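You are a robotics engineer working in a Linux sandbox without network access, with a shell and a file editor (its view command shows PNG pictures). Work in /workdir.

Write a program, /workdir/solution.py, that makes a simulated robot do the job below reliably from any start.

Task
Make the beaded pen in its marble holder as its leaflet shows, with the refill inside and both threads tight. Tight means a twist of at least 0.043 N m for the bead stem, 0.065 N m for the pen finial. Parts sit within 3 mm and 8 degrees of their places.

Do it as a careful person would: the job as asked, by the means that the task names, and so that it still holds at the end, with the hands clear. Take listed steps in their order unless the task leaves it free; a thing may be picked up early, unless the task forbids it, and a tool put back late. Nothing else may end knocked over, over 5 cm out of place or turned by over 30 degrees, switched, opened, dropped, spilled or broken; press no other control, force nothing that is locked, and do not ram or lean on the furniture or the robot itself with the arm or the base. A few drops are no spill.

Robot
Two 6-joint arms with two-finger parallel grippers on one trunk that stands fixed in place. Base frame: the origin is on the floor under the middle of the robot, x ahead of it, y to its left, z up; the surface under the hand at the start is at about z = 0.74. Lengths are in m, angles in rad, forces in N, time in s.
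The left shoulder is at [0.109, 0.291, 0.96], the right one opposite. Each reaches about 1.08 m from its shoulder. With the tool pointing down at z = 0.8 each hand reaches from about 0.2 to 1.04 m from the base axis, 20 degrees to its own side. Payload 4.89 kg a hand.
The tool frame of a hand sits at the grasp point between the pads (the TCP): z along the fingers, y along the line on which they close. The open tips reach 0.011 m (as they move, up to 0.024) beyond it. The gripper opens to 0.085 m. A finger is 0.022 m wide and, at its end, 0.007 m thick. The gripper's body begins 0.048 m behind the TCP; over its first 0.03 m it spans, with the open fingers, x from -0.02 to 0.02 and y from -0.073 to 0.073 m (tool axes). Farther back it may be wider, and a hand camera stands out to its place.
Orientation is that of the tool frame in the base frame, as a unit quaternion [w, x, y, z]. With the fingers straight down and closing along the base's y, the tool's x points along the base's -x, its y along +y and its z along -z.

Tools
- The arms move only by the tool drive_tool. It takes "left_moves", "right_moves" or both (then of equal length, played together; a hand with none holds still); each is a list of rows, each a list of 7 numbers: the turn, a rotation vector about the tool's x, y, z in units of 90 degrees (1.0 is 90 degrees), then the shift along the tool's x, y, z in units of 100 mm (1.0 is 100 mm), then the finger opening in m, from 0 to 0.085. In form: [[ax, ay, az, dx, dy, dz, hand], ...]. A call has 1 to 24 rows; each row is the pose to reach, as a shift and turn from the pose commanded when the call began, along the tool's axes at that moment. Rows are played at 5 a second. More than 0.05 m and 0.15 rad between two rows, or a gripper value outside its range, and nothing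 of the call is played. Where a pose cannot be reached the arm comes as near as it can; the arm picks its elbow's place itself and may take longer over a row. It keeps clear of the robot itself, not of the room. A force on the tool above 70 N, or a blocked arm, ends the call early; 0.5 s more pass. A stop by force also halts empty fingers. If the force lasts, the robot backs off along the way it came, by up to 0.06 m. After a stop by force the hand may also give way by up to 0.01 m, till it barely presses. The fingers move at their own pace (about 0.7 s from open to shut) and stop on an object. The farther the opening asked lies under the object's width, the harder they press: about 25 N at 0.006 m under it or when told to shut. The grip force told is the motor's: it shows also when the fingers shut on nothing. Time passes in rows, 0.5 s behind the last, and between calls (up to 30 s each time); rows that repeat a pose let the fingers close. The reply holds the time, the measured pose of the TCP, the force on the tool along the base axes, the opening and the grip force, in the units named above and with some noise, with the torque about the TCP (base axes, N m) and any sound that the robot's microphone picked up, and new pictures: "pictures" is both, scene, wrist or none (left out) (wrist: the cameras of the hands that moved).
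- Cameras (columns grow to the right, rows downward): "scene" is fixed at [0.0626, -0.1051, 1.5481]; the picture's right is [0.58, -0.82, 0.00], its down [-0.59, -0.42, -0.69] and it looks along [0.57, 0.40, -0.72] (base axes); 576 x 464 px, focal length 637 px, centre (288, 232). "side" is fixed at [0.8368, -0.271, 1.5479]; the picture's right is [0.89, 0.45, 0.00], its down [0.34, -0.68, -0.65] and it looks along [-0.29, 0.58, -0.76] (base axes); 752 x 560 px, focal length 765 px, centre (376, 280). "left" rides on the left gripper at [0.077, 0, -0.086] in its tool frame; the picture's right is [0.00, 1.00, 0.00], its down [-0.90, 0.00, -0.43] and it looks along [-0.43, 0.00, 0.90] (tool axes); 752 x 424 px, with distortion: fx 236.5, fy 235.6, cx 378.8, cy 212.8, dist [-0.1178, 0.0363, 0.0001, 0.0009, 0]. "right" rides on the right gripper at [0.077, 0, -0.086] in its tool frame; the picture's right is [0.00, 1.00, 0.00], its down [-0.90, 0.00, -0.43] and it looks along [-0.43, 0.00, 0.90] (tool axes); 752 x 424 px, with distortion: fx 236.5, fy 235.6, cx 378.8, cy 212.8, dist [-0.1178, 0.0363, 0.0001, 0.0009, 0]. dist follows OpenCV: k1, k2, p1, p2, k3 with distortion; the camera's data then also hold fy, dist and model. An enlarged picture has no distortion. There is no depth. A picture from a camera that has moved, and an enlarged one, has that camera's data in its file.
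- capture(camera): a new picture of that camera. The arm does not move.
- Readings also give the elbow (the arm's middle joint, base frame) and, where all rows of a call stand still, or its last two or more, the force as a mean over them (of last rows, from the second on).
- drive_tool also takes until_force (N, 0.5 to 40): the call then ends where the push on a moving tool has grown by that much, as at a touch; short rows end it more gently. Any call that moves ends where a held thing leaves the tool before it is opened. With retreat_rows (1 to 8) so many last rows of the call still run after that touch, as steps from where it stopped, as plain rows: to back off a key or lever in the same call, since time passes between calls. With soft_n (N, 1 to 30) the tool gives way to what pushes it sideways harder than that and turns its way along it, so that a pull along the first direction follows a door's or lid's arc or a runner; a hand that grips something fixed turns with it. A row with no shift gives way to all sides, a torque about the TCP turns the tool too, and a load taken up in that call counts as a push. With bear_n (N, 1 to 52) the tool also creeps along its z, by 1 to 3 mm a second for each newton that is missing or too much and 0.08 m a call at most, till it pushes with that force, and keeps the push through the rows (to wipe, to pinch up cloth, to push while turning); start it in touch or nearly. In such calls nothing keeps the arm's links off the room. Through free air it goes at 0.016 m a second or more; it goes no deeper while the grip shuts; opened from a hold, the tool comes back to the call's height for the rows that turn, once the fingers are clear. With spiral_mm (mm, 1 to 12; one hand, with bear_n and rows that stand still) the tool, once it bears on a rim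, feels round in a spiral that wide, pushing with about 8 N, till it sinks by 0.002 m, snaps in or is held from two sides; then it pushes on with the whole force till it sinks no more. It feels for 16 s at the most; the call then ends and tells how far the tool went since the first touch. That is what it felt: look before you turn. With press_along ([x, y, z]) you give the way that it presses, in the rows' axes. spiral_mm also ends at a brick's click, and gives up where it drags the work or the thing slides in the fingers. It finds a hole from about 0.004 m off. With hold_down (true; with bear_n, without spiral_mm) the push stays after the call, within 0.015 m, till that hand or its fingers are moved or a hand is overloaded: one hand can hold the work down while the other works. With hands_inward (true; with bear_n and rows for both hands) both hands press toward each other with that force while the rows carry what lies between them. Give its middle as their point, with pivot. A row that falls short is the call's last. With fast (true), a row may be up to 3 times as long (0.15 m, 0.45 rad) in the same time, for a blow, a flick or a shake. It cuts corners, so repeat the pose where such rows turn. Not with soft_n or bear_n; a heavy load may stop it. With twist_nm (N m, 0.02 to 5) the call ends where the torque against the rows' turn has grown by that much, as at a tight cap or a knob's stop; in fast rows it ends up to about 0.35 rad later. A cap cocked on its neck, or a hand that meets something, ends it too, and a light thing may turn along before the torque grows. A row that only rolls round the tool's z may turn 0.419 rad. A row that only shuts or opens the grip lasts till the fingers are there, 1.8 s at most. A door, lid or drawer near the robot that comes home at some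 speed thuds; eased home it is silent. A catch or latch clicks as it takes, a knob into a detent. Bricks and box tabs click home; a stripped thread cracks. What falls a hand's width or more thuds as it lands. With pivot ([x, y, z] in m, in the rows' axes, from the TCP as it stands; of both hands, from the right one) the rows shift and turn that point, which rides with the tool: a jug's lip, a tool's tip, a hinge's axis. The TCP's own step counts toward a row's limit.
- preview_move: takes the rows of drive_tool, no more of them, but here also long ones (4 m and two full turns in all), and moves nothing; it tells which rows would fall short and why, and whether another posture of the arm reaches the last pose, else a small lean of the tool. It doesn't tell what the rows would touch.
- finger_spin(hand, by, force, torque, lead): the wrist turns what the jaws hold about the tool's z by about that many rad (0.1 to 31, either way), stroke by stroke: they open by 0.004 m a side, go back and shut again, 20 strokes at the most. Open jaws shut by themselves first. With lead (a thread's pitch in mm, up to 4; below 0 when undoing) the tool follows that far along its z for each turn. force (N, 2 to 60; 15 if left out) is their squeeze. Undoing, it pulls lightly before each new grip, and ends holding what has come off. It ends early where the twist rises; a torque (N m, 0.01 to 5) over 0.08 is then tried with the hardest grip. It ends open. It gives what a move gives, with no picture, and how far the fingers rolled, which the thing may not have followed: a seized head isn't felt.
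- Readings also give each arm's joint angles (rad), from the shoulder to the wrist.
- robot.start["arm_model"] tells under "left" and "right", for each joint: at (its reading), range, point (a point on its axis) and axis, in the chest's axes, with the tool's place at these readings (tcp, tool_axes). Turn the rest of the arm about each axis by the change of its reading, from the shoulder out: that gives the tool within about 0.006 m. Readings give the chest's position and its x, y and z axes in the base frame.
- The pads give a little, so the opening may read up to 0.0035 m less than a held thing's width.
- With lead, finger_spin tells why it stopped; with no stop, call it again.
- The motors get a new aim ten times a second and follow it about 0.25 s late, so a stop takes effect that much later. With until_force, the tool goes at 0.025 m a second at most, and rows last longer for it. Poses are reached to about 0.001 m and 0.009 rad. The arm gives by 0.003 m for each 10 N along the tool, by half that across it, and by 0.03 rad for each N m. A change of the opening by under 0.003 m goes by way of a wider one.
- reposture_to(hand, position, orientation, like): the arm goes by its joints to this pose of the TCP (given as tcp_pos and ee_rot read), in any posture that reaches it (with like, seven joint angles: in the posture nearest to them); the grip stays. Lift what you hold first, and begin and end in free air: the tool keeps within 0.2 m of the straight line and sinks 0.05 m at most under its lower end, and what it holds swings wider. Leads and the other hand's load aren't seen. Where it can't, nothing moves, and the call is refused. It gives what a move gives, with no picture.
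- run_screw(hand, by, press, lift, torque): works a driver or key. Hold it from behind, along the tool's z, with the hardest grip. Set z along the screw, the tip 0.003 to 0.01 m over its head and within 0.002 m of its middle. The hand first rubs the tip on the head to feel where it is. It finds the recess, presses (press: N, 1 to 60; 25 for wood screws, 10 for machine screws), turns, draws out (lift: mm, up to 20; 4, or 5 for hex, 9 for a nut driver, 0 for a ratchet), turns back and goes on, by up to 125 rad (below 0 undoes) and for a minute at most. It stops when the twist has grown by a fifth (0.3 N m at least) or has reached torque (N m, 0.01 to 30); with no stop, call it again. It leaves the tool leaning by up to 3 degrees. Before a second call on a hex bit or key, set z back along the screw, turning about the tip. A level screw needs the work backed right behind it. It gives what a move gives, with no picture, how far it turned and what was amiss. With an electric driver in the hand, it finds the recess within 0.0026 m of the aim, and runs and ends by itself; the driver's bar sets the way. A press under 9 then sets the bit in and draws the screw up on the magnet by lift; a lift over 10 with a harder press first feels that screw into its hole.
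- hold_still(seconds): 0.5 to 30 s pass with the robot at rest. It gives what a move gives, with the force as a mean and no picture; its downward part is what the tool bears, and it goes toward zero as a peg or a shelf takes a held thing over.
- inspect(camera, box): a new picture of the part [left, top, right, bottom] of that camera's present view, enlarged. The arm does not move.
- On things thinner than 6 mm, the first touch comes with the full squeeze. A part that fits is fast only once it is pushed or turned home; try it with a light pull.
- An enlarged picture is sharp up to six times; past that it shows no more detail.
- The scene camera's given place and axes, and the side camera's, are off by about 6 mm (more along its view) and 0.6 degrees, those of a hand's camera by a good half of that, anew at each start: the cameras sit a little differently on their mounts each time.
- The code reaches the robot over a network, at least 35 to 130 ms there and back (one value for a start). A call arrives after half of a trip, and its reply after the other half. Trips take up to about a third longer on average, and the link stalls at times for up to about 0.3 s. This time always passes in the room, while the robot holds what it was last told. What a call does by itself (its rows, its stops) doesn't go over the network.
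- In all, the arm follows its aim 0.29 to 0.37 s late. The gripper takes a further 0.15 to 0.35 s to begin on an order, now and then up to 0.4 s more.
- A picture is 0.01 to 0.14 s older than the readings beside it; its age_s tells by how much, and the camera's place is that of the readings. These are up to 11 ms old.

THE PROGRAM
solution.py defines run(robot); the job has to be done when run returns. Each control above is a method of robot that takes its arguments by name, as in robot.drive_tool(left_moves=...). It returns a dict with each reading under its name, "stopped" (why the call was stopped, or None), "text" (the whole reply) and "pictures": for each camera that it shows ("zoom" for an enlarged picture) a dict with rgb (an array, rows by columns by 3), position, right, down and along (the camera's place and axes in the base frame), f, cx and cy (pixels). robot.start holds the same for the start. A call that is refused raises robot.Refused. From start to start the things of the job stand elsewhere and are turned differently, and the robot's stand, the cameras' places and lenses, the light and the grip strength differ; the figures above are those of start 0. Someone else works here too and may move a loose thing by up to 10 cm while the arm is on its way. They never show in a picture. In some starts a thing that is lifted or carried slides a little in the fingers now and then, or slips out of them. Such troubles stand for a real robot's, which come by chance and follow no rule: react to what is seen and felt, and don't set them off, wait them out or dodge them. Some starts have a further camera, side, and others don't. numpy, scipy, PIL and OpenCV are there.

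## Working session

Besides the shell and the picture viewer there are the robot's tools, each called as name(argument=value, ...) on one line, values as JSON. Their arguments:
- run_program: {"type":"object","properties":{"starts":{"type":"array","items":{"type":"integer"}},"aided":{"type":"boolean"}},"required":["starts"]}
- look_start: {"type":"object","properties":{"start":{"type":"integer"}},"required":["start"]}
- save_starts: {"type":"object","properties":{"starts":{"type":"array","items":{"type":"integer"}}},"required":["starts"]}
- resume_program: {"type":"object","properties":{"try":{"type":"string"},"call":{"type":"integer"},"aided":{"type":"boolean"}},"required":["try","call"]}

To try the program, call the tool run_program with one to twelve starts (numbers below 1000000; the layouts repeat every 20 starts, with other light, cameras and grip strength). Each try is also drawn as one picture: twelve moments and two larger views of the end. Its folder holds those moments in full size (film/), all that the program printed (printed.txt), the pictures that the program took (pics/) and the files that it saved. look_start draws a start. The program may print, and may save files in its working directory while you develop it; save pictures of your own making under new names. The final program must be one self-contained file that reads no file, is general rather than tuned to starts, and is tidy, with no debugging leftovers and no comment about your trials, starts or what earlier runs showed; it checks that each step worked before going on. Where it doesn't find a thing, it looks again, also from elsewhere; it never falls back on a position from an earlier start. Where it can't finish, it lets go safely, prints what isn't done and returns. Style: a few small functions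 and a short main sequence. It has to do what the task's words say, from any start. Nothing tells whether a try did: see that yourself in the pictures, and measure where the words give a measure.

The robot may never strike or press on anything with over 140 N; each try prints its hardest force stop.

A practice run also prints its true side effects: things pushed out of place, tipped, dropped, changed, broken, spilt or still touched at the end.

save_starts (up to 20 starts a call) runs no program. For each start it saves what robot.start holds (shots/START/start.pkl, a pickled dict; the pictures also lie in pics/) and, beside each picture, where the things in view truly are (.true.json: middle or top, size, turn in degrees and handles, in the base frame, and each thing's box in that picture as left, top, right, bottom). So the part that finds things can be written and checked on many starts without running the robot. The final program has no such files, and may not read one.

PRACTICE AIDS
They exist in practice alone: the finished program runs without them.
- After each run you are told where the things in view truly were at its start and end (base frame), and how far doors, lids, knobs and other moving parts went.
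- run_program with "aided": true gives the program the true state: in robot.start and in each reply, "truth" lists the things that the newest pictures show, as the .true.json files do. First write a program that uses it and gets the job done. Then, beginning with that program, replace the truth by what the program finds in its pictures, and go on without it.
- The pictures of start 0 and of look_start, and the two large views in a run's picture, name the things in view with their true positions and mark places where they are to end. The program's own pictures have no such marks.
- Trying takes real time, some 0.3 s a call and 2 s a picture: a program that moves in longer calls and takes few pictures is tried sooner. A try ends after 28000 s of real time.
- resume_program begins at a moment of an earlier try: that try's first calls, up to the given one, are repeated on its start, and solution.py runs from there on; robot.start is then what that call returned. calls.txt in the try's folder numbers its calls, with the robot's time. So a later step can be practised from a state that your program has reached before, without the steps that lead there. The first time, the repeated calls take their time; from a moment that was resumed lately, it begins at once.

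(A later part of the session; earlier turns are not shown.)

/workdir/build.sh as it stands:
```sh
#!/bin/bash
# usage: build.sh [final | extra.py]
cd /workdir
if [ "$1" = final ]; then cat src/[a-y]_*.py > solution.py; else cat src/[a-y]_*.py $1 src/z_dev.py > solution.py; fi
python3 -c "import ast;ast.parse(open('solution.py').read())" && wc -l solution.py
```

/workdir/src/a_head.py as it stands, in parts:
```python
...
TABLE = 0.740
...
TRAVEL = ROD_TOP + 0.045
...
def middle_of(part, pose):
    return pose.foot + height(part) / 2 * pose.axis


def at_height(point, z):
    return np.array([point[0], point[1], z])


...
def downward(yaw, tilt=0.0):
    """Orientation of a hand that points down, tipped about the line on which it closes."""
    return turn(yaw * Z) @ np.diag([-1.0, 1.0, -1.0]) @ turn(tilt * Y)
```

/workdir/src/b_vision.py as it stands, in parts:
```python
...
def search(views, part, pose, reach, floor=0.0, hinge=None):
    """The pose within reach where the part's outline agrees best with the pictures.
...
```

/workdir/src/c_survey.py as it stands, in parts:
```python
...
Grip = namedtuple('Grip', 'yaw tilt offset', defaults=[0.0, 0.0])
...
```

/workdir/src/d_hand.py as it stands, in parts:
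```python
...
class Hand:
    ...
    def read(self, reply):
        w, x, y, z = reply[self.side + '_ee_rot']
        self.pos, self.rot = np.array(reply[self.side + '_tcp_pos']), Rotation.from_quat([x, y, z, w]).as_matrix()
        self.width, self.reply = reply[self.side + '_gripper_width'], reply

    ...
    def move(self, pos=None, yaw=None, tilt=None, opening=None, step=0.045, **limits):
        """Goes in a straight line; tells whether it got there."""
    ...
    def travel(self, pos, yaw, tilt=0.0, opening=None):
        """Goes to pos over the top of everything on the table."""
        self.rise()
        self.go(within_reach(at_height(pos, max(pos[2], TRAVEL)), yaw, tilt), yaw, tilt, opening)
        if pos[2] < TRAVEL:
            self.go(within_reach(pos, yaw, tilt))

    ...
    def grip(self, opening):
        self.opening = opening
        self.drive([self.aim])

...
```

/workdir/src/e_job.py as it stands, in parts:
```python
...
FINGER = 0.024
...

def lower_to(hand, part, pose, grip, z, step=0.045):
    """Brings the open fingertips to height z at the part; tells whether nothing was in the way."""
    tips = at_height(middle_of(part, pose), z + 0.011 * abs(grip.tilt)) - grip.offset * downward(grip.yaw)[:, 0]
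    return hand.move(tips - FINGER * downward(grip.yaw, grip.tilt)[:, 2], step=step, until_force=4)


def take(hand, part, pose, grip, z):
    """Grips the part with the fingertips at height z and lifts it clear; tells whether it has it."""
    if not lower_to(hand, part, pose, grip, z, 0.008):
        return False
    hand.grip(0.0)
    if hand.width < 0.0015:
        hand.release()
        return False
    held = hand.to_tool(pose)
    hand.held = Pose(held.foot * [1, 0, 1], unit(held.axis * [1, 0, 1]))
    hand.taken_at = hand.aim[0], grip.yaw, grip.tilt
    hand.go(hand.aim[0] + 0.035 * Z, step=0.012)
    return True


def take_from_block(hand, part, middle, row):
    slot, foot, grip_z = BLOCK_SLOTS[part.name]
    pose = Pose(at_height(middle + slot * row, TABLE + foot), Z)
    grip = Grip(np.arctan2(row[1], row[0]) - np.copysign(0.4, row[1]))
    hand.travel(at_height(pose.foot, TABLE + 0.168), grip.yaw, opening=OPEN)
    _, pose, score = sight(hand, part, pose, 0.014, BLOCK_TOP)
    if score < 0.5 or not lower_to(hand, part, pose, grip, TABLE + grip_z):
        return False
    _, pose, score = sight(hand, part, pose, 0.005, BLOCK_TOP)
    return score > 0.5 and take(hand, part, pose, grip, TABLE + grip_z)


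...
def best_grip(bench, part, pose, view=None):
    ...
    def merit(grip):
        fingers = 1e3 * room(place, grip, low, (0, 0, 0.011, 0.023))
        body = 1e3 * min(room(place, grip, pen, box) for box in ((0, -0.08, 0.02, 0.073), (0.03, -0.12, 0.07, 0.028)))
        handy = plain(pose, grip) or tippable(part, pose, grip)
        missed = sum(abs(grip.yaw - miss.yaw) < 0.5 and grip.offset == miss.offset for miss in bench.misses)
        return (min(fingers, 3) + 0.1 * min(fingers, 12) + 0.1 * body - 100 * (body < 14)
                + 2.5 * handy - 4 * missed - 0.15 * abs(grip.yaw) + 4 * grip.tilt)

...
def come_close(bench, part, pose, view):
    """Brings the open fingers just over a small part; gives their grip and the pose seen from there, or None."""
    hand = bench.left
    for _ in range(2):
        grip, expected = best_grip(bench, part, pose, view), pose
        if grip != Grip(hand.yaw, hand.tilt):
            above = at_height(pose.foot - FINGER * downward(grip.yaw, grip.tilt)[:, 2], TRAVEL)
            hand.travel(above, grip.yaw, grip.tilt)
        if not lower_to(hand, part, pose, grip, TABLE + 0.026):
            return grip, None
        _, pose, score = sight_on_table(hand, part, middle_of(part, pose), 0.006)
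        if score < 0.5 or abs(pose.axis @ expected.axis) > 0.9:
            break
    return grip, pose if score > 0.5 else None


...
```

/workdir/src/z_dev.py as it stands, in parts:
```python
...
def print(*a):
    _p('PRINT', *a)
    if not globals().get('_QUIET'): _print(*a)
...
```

```bash
cd /workdir; for d in runs/022_*; do echo $d; awk '/DROP at rim/{p=1; print} /DROP finial/{p=0} p&&/<take|stopped in row|<set_aside/{print} /FIT.* pen /{p=0}' $d/trace.txt | sed -e 's/np.float64//' | cut -c1-120 | head -14; done; sed -n '/^def room/,/^def set_aside/p' src/e_job.py >/dev/null
```

```text
runs/022_start24
 202.1 DROP at rim white bead [638.8 181.3 740. ] Grip(yaw=(1.65), tilt=0.0, offset=-0.007)
 231.4 <take white bead -> True
 246.9 <set_aside -> 
 273.7 <take white bead -> True
runs/022_start28
 200.4 DROP at rim white bead [550.3 195.9 740. ] Grip(yaw=(0.75), tilt=0.0, offset=-0.007)
 222.4 <take white bead -> True
 236.6 <set_aside -> 
 257.6 <take white bead -> True
 302.2 DROP at rim purple bead [624.5 259.5 740. ] Grip(yaw=(-2.4), tilt=0.0, offset=-0.007)
 329.1 <take purple bead -> True
 340.5    #182 drive l 6 [569.5  89.8 766.6] F [-0.1, 0.7, -0.4] Tz -0.04 0.0 w 0.017 g 33.1 stopped in row 6 (left hand
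 343.9 <set_aside -> 
 364.6 <take purple bead -> True
runs/022_start31
 205.9 DROP at rim purple bead [543.6 203.1 740. ] Grip(yaw=(0.6000000000000001), tilt=0.0, offset=-0.007)
 227.2 <take purple bead -> True
 238.3    #132 drive l 6 [569.9 106.8 766.7] F [-0.1, -0.4, -0.5] Tz -0.01 0.0 w 0.0157 g 36.8 stopped in row 6 (left ha
 241.7 <set_aside -> 
 263.0 <take purple bead -> True
 309.5 DROP at rim pink bead [607.9 273.7 740. ] Grip(yaw=(-2.1), tilt=0.0, offset=-0.007)
 335.7 <take pink bead -> True
 346.4    #184 drive l 6 [521.1 106.5 766.8] F [0.7, 0.2, 0.2] Tz 0.02 -0.01 w 0.017 g 36.9 stopped in row 6 (left hand)
 349.8 <set_aside -> 
 370.5 <take pink bead -> True
 414.3 DROP at rim daisy bead [616.9 190.5 740. ] Grip(yaw=(2.2499999999999996), tilt=0.0, offset=-0.007)
 443.6    #227 drive l 4 [621.8 184.9 776.5] F [0.1, 0.0, 2.1] Tz -0.01 -0.05 w 0.0296 g 0.2 stopped in row 4 (left hand
 443.6 <take daisy bead -> False
 477.6 <take daisy bead -> True
runs/022_start37
 216.7 DROP at rim pink bead [596.9 281.9 740. ] Grip(yaw=(1.8000000000000003), tilt=0.0, offset=-0.007)
 241.8 <take pink bead -> True
 257.7 <set_aside -> 
 280.4 <take pink bead -> True
 327.6 DROP at rim purple bead [633.5 340.2 740. ] Grip(yaw=(-2.4), tilt=-0.12, offset=-0.007)
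 359.2 <take purple bead -> True
 373.6 <set_aside -> 
 394.3 <take purple bead -> True
runs/022_start39
 220.0 DROP at rim pink bead [600.9 265.7 740. ] Grip(yaw=(-0.75), tilt=0.0, offset=-0.007)
 235.8    #133 drive l 4 [600.9 267.7 836.6] F [0.9, -0.2, 1.3] Tz -0.01 -0.01 w 0.0306 g 0.0 stopped in row 4 (left han
 255.4    #142 drive l 4 [591.6 267.7 782.1] F [-0.3, 0.5, -1.1] Tz -0.04 0.01 w 0.0306 g 0.1 stopped in row 4 (left han
 255.4 <take pink bead -> False
 276.6    #151 drive l 4 [599.1 268.  784. ] F [-1.1, 0.4, -0.1] Tz -0.02 -0.02 w 0.0306 g 0.1 stopped in row 3 (left ha
 276.6 <take pink bead -> False
 300.1    #162 drive l 4 [599.2 275.5 779.6] F [-0.5, -0.4, -0.4] Tz -0.03 -0.03 w 0.0306 g 0.0 stopped in row 4 (left h
 300.1 <take pink bead -> False
 324.3    #173 drive l 4 [600.5 268.8 781.3] F [-0.3, 2.0, 0.7] Tz 0.02 0.02 w 0.0306 g 0.0 stopped in row 3 (left hand)
 324.3 <take pink bead -> False
 342.5    #180 drive l 4 [599.2 268.4 836.1] F [0.2, 1.2, 0.1] Tz 0.01 0.0 w 0.0306 g 0.2 stopped in row 4 (left hand): 
 364.9    #191 drive l 3 [607.4 264.2 787.7] F [-0.7, 0.3, -0.2] Tz 0.0 -0.03 w 0.0306 g 0.3 stopped in row 2 (left hand
 364.9 <take pink bead -> False
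 388.0    #200 drive l 4 [608.1 275.3 792.3] F [-0.9, 1.0, 2.0] Tz -0.03 -0.03 w 0.0306 g 0.0 stopped in row 4 (left han
runs/022_start43
 202.0 DROP at rim pink bead [532.  180.8 740. ] Grip(yaw=(1.5), tilt=0.0, offset=-0.007)
 226.5 <take pink bead -> True
 242.0 <set_aside -> 
 265.4 <take pink bead -> True
 319.2 DROP at rim daisy bead [567.6 191.3 740. ] Grip(yaw=(2.2499999999999996), tilt=0.0, offset=-0.007)
 351.4 <take daisy bead -> True
 368.9 <set_aside -> 
 397.1 <take daisy bead -> True
 442.4 DROP at rim white bead [557.3 273.3 740. ] Grip(yaw=(-2.1), tilt=0.0, offset=-0.007)
 465.4    #229 drive l 3 [561.1 278.5 780.6] F [0.5, 0.8, 1.6] Tz 0.02 0.0 w 0.0303 g 0.1 stopped in row 3 (left hand): 
 465.4 <take white bead -> False
 494.5    #238 drive l 4 [557.4 283.  781. ] F [0.4, 1.3, -0.9] Tz 0.0 0.0 w 0.0303 g 0.0 stopped in row 4 (left hand): 
 494.5 <take white bead -> False
 555.1 <take finial -> True
```

```bash
cd /workdir; for r in 24 39 43; do echo == $r; awk '/DROP finial/{p=1} p' runs/022_start$r/trace.txt | grep "FIT\|LYING\|DROP\|<take\|set_aside\|best_grip" | sed -e 's/moved.*foot \[/foot [/' -e 's/top \[[^]]*\]//' -e 's/lean 0.0//' -e 's/pic \[[0-9]*\]//' | awk '{printf "%s", $0; print ""}' | python3 -c "
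import sys,re
o=''
for l in sys.stdin:
    if 'DROP' in l: o+='\nDROP '
    elif 'FIT' in l:
        m=re.search(r'score (\S+).*truth \[.*?\] (\d+)',l); o+=' [t%s up%s'%(m[2],m[1]) if m else ' [?'
    elif 'LYING' in l: m=re.search(r'score (\S+).*heading (\S+)',l); o+=' ly%s h%s'%(m[1],m[2])
    elif 'best_grip' in l: last=l.split('->')[1].strip()
    elif 'take' in l: o+=' TAKE%s%s'%(last,'' if 'True' in l else 'X')
    elif 'set_aside' in l: o+=' ASIDE\n    '
print(o)"; done
```

```text
== 24

DROP  [t87 up0.65 ly0.71 h3.14 [t87 up0.61 ly0.71 h1.83 [t87 up0.48 ly0.56 h1.57 [t87 up0.67 ly0.72 h3.14 [t87 up0.61 ly0.70 h1.83 [t87 up0.60 ly0.74 h1.83 TAKE[0.262, 0.0, 0.0] ASIDE
     [t87 up0.34 ly0.41 h-1.57 [t87 up0.39 ly0.47 h-0.26 [t87 up0.48 ly0.47 h1.57 [t87 up0.64 ly0.71 h-0.79 [t87 up0.70 ly0.81 h0.79 [t87 up0.54 ly0.68 h0.79 TAKE[-2.356, 0.0, -0.007] ASIDE
     [t0 up0.65 ly0.71 h-2.88 [t0 up0.35 ly0.36 h3.14 [t0 up0.34 ly0.42 h3.14 [t0 up0.64 ly0.64 h1.31 [t0 up0.93 TAKE[0.0, 0.0, 0.0]
DROP  [t90 up0.49 ly0.45 h-2.62 [t90 up0.64 ly0.66 h0.52 [t90 up0.70 ly0.90 h0.79 [t90 up0.53 ly0.69 h0.79 TAKE[-2.356, 0.0, -0.007] ASIDE
     [t0 up0.67 ly0.71 h3.14 [t0 up0.62 ly0.65 h-0.26 [t0 up0.92 TAKE[0.0, 0.0, 0.0]
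DROP  [t137 up0.11 ly0.12 h0.00 [t137 up0.58 ly0.56 h1.31 [t137 up0.67 ly0.71 h-2.09 TAKE[0.0, 0.0, 0.0]
DROP  [t90 up0.66 ly0.70 h3.14 [t90 up0.57 ly0.66 h1.05 [t90 up0.65 ly0.67 h-0.52 [t90 up0.56 ly0.69 h-0.52 TAKE[0.6, 0.0, 0.0] ASIDE
     [t90 up0.34 ly0.37 h2.88 [t90 up0.60 ly0.72 h-2.36 [t90 up0.60 ly0.91 h-2.36 TAKE[0.785, 0.0, -0.007] ASIDE
     [t0 up0.08 ly0.11 h1.57 [t0 up0.41 ly0.39 h1.57 [t0 up0.35 ly0.44 h1.57 [t0 up0.61 ly0.65 h1.31 [t0 up0.93 TAKE[0.0, 0.0, 0.0]
== 39

DROP  [t137 up0.33 ly0.36 h-1.57 [t137 up0.59 ly0.62 h1.83 [t137 up0.61 ly0.68 h2.09 [t137 up0.49 ly0.59 h1.83 [t137 up0.78 ly0.79 h-1.57 [t137 up0.58 ly0.61 h1.83 [t137 up0.60 ly0.69 h2.09 [t137 up0.57 ly0.70 h2.36 TAKE[0.524, 0.0, 0.0] ASIDE
     [t137 up0.38 ly0.42 h1.57 [t137 up0.47 ly0.53 h0.00 [t137 up0.34 ly0.42 h1.57 [t137 up0.49 ly0.56 h1.31 [t137 up0.36 ly0.39 h-1.31 [t137 up0.38 ly0.41 h0.52 [t137 up0.36 ly0.47 h3.14 [t137 up0.51 ly0.57 h-1.57 [t137 up0.72 ly0.77 h-2.36 TAKE[0.0, 0.0, 0.0]
DROP  [t0 up0.80 ly0.76 h1.57 [t0 up0.62 ly0.63 h1.31 [t0 up0.92 TAKE[0.0, 0.0, 0.0]
DROP  [t90 up0.77 ly0.77 h-1.57 [t90 up0.60 ly0.63 h1.05 [t90 up0.65 ly0.80 h-0.52 [t90 up0.61 ly0.72 h-0.52 TAKE[-0.524, 0.0, 0.0] ASIDE
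     [t90 up0.79 ly0.77 h-1.57 [t90 up0.57 ly0.65 h-0.79 [t90 up0.67 ly0.90 h-0.79 [t90 up0.66 ly0.78 h-0.79 TAKE[2.356, 0.0, -0.007] ASIDE
     [t0 up0.41 ly0.41 h-0.26 [t0 up0.37 ly0.40 h-1.31 [t0 up0.37 ly0.50 h1.57 [t0 up0.61 ly0.62 h1.31 [t0 up0.92 TAKE[0.0, 0.0, 0.0]
DROP  [t90 up0.47 ly0.54 h0.00 [t90 up0.62 ly0.64 h3.14 [t90 up0.67 ly0.82 h-1.83 [t90 up0.61 ly0.78 h-1.83 TAKE[1.309, 0.0, -0.007] ASIDE
     [t0 up0.81 [t0 up0.60 ly0.63 h1.31 [t0 up0.92 TAKE[0.0, 0.0, 0.0]
== 43

DROP  [t87 up0.34 ly0.37 h-1.05 [t87 up0.63 ly0.67 h1.31 [t87 up0.68 ly0.91 h1.31 [t87 up0.50 ly0.57 h1.31 TAKE[-1.833, 0.0, -0.007] ASIDE
     [t87 up0.06 ly0.07 h0.26 [t87 up0.57 ly0.66 h2.36 [t87 up0.49 ly0.71 h2.36 TAKE[-0.785, 0.0, -0.007] ASIDE
     [t0 up0.36 ly0.42 h-1.57 [t0 up0.37 ly0.41 h1.57 [t0 up0.48 ly0.51 h0.00 [t0 up0.59 ly0.62 h-2.62 [t0 up0.91 TAKE[0.0, 0.0, 0.0]
DROP  [t90 up0.36 ly0.41 h3.14 [t90 up0.61 ly0.80 h-2.09 [t90 up0.64 ly0.90 h-2.09 TAKE[1.047, 0.0, -0.007] ASIDE
     [t0 up0.11 ly0.12 h2.62 [t0 up0.57 ly0.63 h1.31 [t0 up0.91 TAKE[0.0, 0.0, 0.0]
DROP  [t137 up0.14 ly0.20 h0.00 [t137 up0.56 ly0.62 h-2.62 [t137 up0.69 ly0.78 h-2.36 [t137 up0.63 ly0.67 h1.83 TAKE[0.785, 0.0, -0.007] ASIDE
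     [t90 up0.35 ly0.39 h3.14 [t90 up0.56 ly0.64 h0.79 [t90 up0.66 ly0.91 h-0.79 [t90 up0.56 ly0.77 h-0.79 TAKE[2.356, 0.0, -0.007] ASIDE
     [t0 up0.38 ly0.41 h3.14 [t0 up0.37 ly0.46 h-1.57 [t0 up0.49 ly0.47 h3.14 [t0 up0.60 ly0.61 h2.88 [t0 up0.92 TAKE[0.0, 0.0, 0.0]
DROP  [t137 up0.38 ly0.43 h3.14 [t137 up0.54 ly0.64 h-2.88 [t137 up0.54 ly0.81 h-2.88 [t137 up0.65 ly0.73 h-2.88 TAKE[0.262, 0.0, -0.007] ASIDE
     [t90 up0.35 ly0.38 h1.31 [t90 up0.64 ly0.67 h-0.79 [t90 up0.67 ly0.88 h0.79 [t90 up0.49 ly0.70 h0.79 TAKE[-2.356, 0.0, -0.007] ASIDE
     [t0 up0.37 ly0.41 h1.57 [t0 up0.35 ly0.45 h-1.57 [t0 up0.50 ly0.47 h3.14 [t0 up0.63 ly0.65 h1.31 [t0 up0.91 TAKE[0.0, 0.0, 0.0]
```

```bash
cd /workdir; python3 - <<'E'
def sub(f,a,b):
    s=open(f).read(); assert a in s,a; open(f,'w').write(s.replace(a,b))
f='src/e_job.py'
sub(f,'''def lower_to(hand, part, pose, grip, z, step=0.045):
    """Brings the open fingertips to height z at the part; tells whether nothing was in the way."""
    tips = at_height(middle_of(part, pose), z + 0.011 * abs(grip.tilt)) - grip.offset * downward(grip.yaw)[:, 0]
    return hand.move(tips - FINGER * downward(grip.yaw, grip.tilt)[:, 2], step=step, until_force=4)
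''','''def tcp_for(part, pose, grip, z):
    """Where the TCP is when the fingertips are at the part, at height z."""
    tips = at_height(middle_of(part, pose), z + 0.011 * abs(grip.tilt)) - grip.offset * downward(grip.yaw)[:, 0]
    return tips - FINGER * downward(grip.yaw, grip.tilt)[:, 2]
''')
sub(f,"    if not lower_to(hand, part, pose, grip, z, 0.008):\n","    if not hand.move(tcp_for(part, pose, grip, z), step=0.008, until_force=4):\n")
sub(f,"    if score < 0.5 or not lower_to(hand, part, pose, grip, TABLE + grip_z):\n","    if score < 0.5 or not hand.move(tcp_for(part, pose, grip, TABLE + grip_z), until_force=4):\n")
sub(f,'''        if grip != Grip(hand.yaw, hand.tilt):
            above = at_height(pose.foot - FINGER * downward(grip.yaw, grip.tilt)[:, 2], TRAVEL)
            hand.travel(above, grip.yaw, grip.tilt)
        if not lower_to(hand, part, pose, grip, TABLE + 0.026):
''','''        over = tcp_for(part, pose, grip, TABLE + 0.026)
        hand.travel(at_height(over, TRAVEL), grip.yaw, grip.tilt)
        if not hand.move(over, until_force=4):
''')
sub(f,"abs(grip.yaw - miss.yaw) < 0.5 and grip.offset == miss.offset","abs(grip.yaw - miss.yaw) < 0.5 and grip[1:] == miss[1:]")
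sub(f,"100 * (body < 14)","100 * (body < 14) - 5 * (body < 18)")
E
sed -n '/^def best_grip/,/^def set_aside/p' src/e_job.py; cat dev/tgrip.py | head -40
```

```text
def best_grip(bench, part, pose, view=None):
    """The grip with most room, unlike those that have missed; one that saves work later is preferred."""
    place, heading, pen = middle_of(part, pose), np.arctan2(pose.axis[1], pose.axis[0]), bench.holder[None, :2]
    low = circle(bench.holder, 0.04, count=240)[:, :2]
    if view:
        seen = Map(view, place, 0.00025, 160).things(0.002, place, radius(part) + 0.007, 0.04)
        low = np.r_[low, seen[cdist(seen, pen)[:, 0] > 0.052]]

    def merit(grip):
        fingers = 1e3 * room(place, grip, low, (0, 0, 0.011, 0.023))
        body = 1e3 * min(room(place, grip, pen, box) for box in ((0, -0.08, 0.02, 0.073), (0.03, -0.12, 0.07, 0.028)))
        handy = plain(pose, grip) or tippable(part, pose, grip)
        missed = sum(abs(grip.yaw - miss.yaw) < 0.5 and grip[1:] == miss[1:] for miss in bench.misses)
        return (min(fingers, 3) + 0.1 * min(fingers, 12) + 0.1 * body - 100 * (body < 14) - 5 * (body < 18)
                + 2.5 * handy - 4 * missed - 0.15 * abs(grip.yaw) + 4 * grip.tilt)

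    yaws = np.linspace(-2.4, 2.4, 33) if pose.axis[2] > 0.5 else heading + np.pi / 2 * np.arange(-3, 4)
    return max((Grip(yaw, tilt, offset) for yaw in yaws if abs(yaw) < 2.45
                for tilt in (0.0, -0.12) for offset in (0.0, -0.007, 0.007)), key=merit)


def set_aside(bench, upright):
import sys; sys.path.insert(0,'/workdir/dev')
from logs import *
class B: pass
P={p.name:p for p in SMALL_PARTS}
_room=room
def room(place,g,things,box):
    r=_room(place,g,things,box); R.setdefault(g,[]).append(r*1000); return r
import logs as _l; _l.room=room
for L in logs(*sys.argv[1:]):
    b=B(); b.misses=[]
    b.holder=np.array([f for f in L.fits if f['part'][0]=='holder'][-1]['out'][0])
    out=[];seen=[]
    for f in L.fits:
        if f['reach']==0.014 and f['part'][0] in P and f['score']>0.6:
            part=P[f['part'][0]]; pose=Pose(*f['out'])
            if any(np.linalg.norm(pose.foot-x)<0.003 for x in seen): continue
            seen.append(pose.foot); R={}
            g0=best_grip(b,part,Pose(*f['guess'])); R={}; g=best_grip(b,part,pose,L.view(f['views'][0]))
            if R[g][0]<11 or g0.yaw!=g.yaw or not plain(pose,g): out.append('%s(%.0f) %.1f%s%s %.0f/%.0f'%(part.name[:2],1000*np.linalg.norm(pose.foot-b.holder),g0.yaw,'' if g0.yaw==g.yaw else '>%.1f'%g.yaw,'' if plain(pose,g) else '!!%s'%(g[1:],),R[g][0],min(R[g][1:])))
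    print(L.name,'|'.join(out))
```

```bash
cd /workdir; timeout 570 python3 dev/tgrip.py 016 017 021 2>&1 | cut -c1-220
```

```text
016_start10 da(86) -0.1>1.2 4/20|fi(74) 0.9>0.8 14/20
016_start11 
016_start2 wh(93) 0.0>0.1 20/20
016_start5 wh(150) 0.0>-0.9 12/20
016_start6 pi(258) 0.0>1.2 4/20|da(172) 0.0>1.2 6/20|wh(237) 0.0>-1.5 9/20
016_start7 pu(240) 0.0>-0.1 13/20|wh(284) 0.0>-0.1 14/20
016_start8 
016_start9 br(104) 0.0>0.1 12/20
017_start12 te(117) 0.0>-2.4 2/20|br(102) 0.0>-0.3 11/20
017_start13 br(68) 0.8 5/19
017_start14 br(108) 0.0>-1.8 11/20|pi(116) -0.3>-0.4 20/20|pu(80) -0.4>1.0 4/20
017_start15 da(140) 0.0>0.8 12/20
017_start16 br(212) 0.0>0.6 12/20|da(182) 0.0>0.8 14/20
017_start17 
017_start18 br(125) 0.0>-0.3 13/20
017_start19 br(153) 0.0>-1.5 11/20|da(86) 0.1>-0.9 14/20
017_start20 
017_start21 wh(117) 0.1>-0.3 12/20
017_start22 wh(74) 0.0!!(0.0, -0.007) 8/20
017_start23 
021_start27 pu(239) 0.0>-0.1 13/20|wh(283) 0.0>-0.1 14/20
021_start32 te(117) 0.0>-2.4 4/20
021_start34 br(108) 0.0>-1.8 11/20
021_start36 br(212) 0.0>-0.1 12/20|da(182) 0.0>0.6 13/20
021_start41 wh(117) -0.3>0.6 14/20|wh(154) 0.0 5/20
021_start42 
```

```bash
cd /workdir; ./build.sh
```

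```text
1133 solution.py
```

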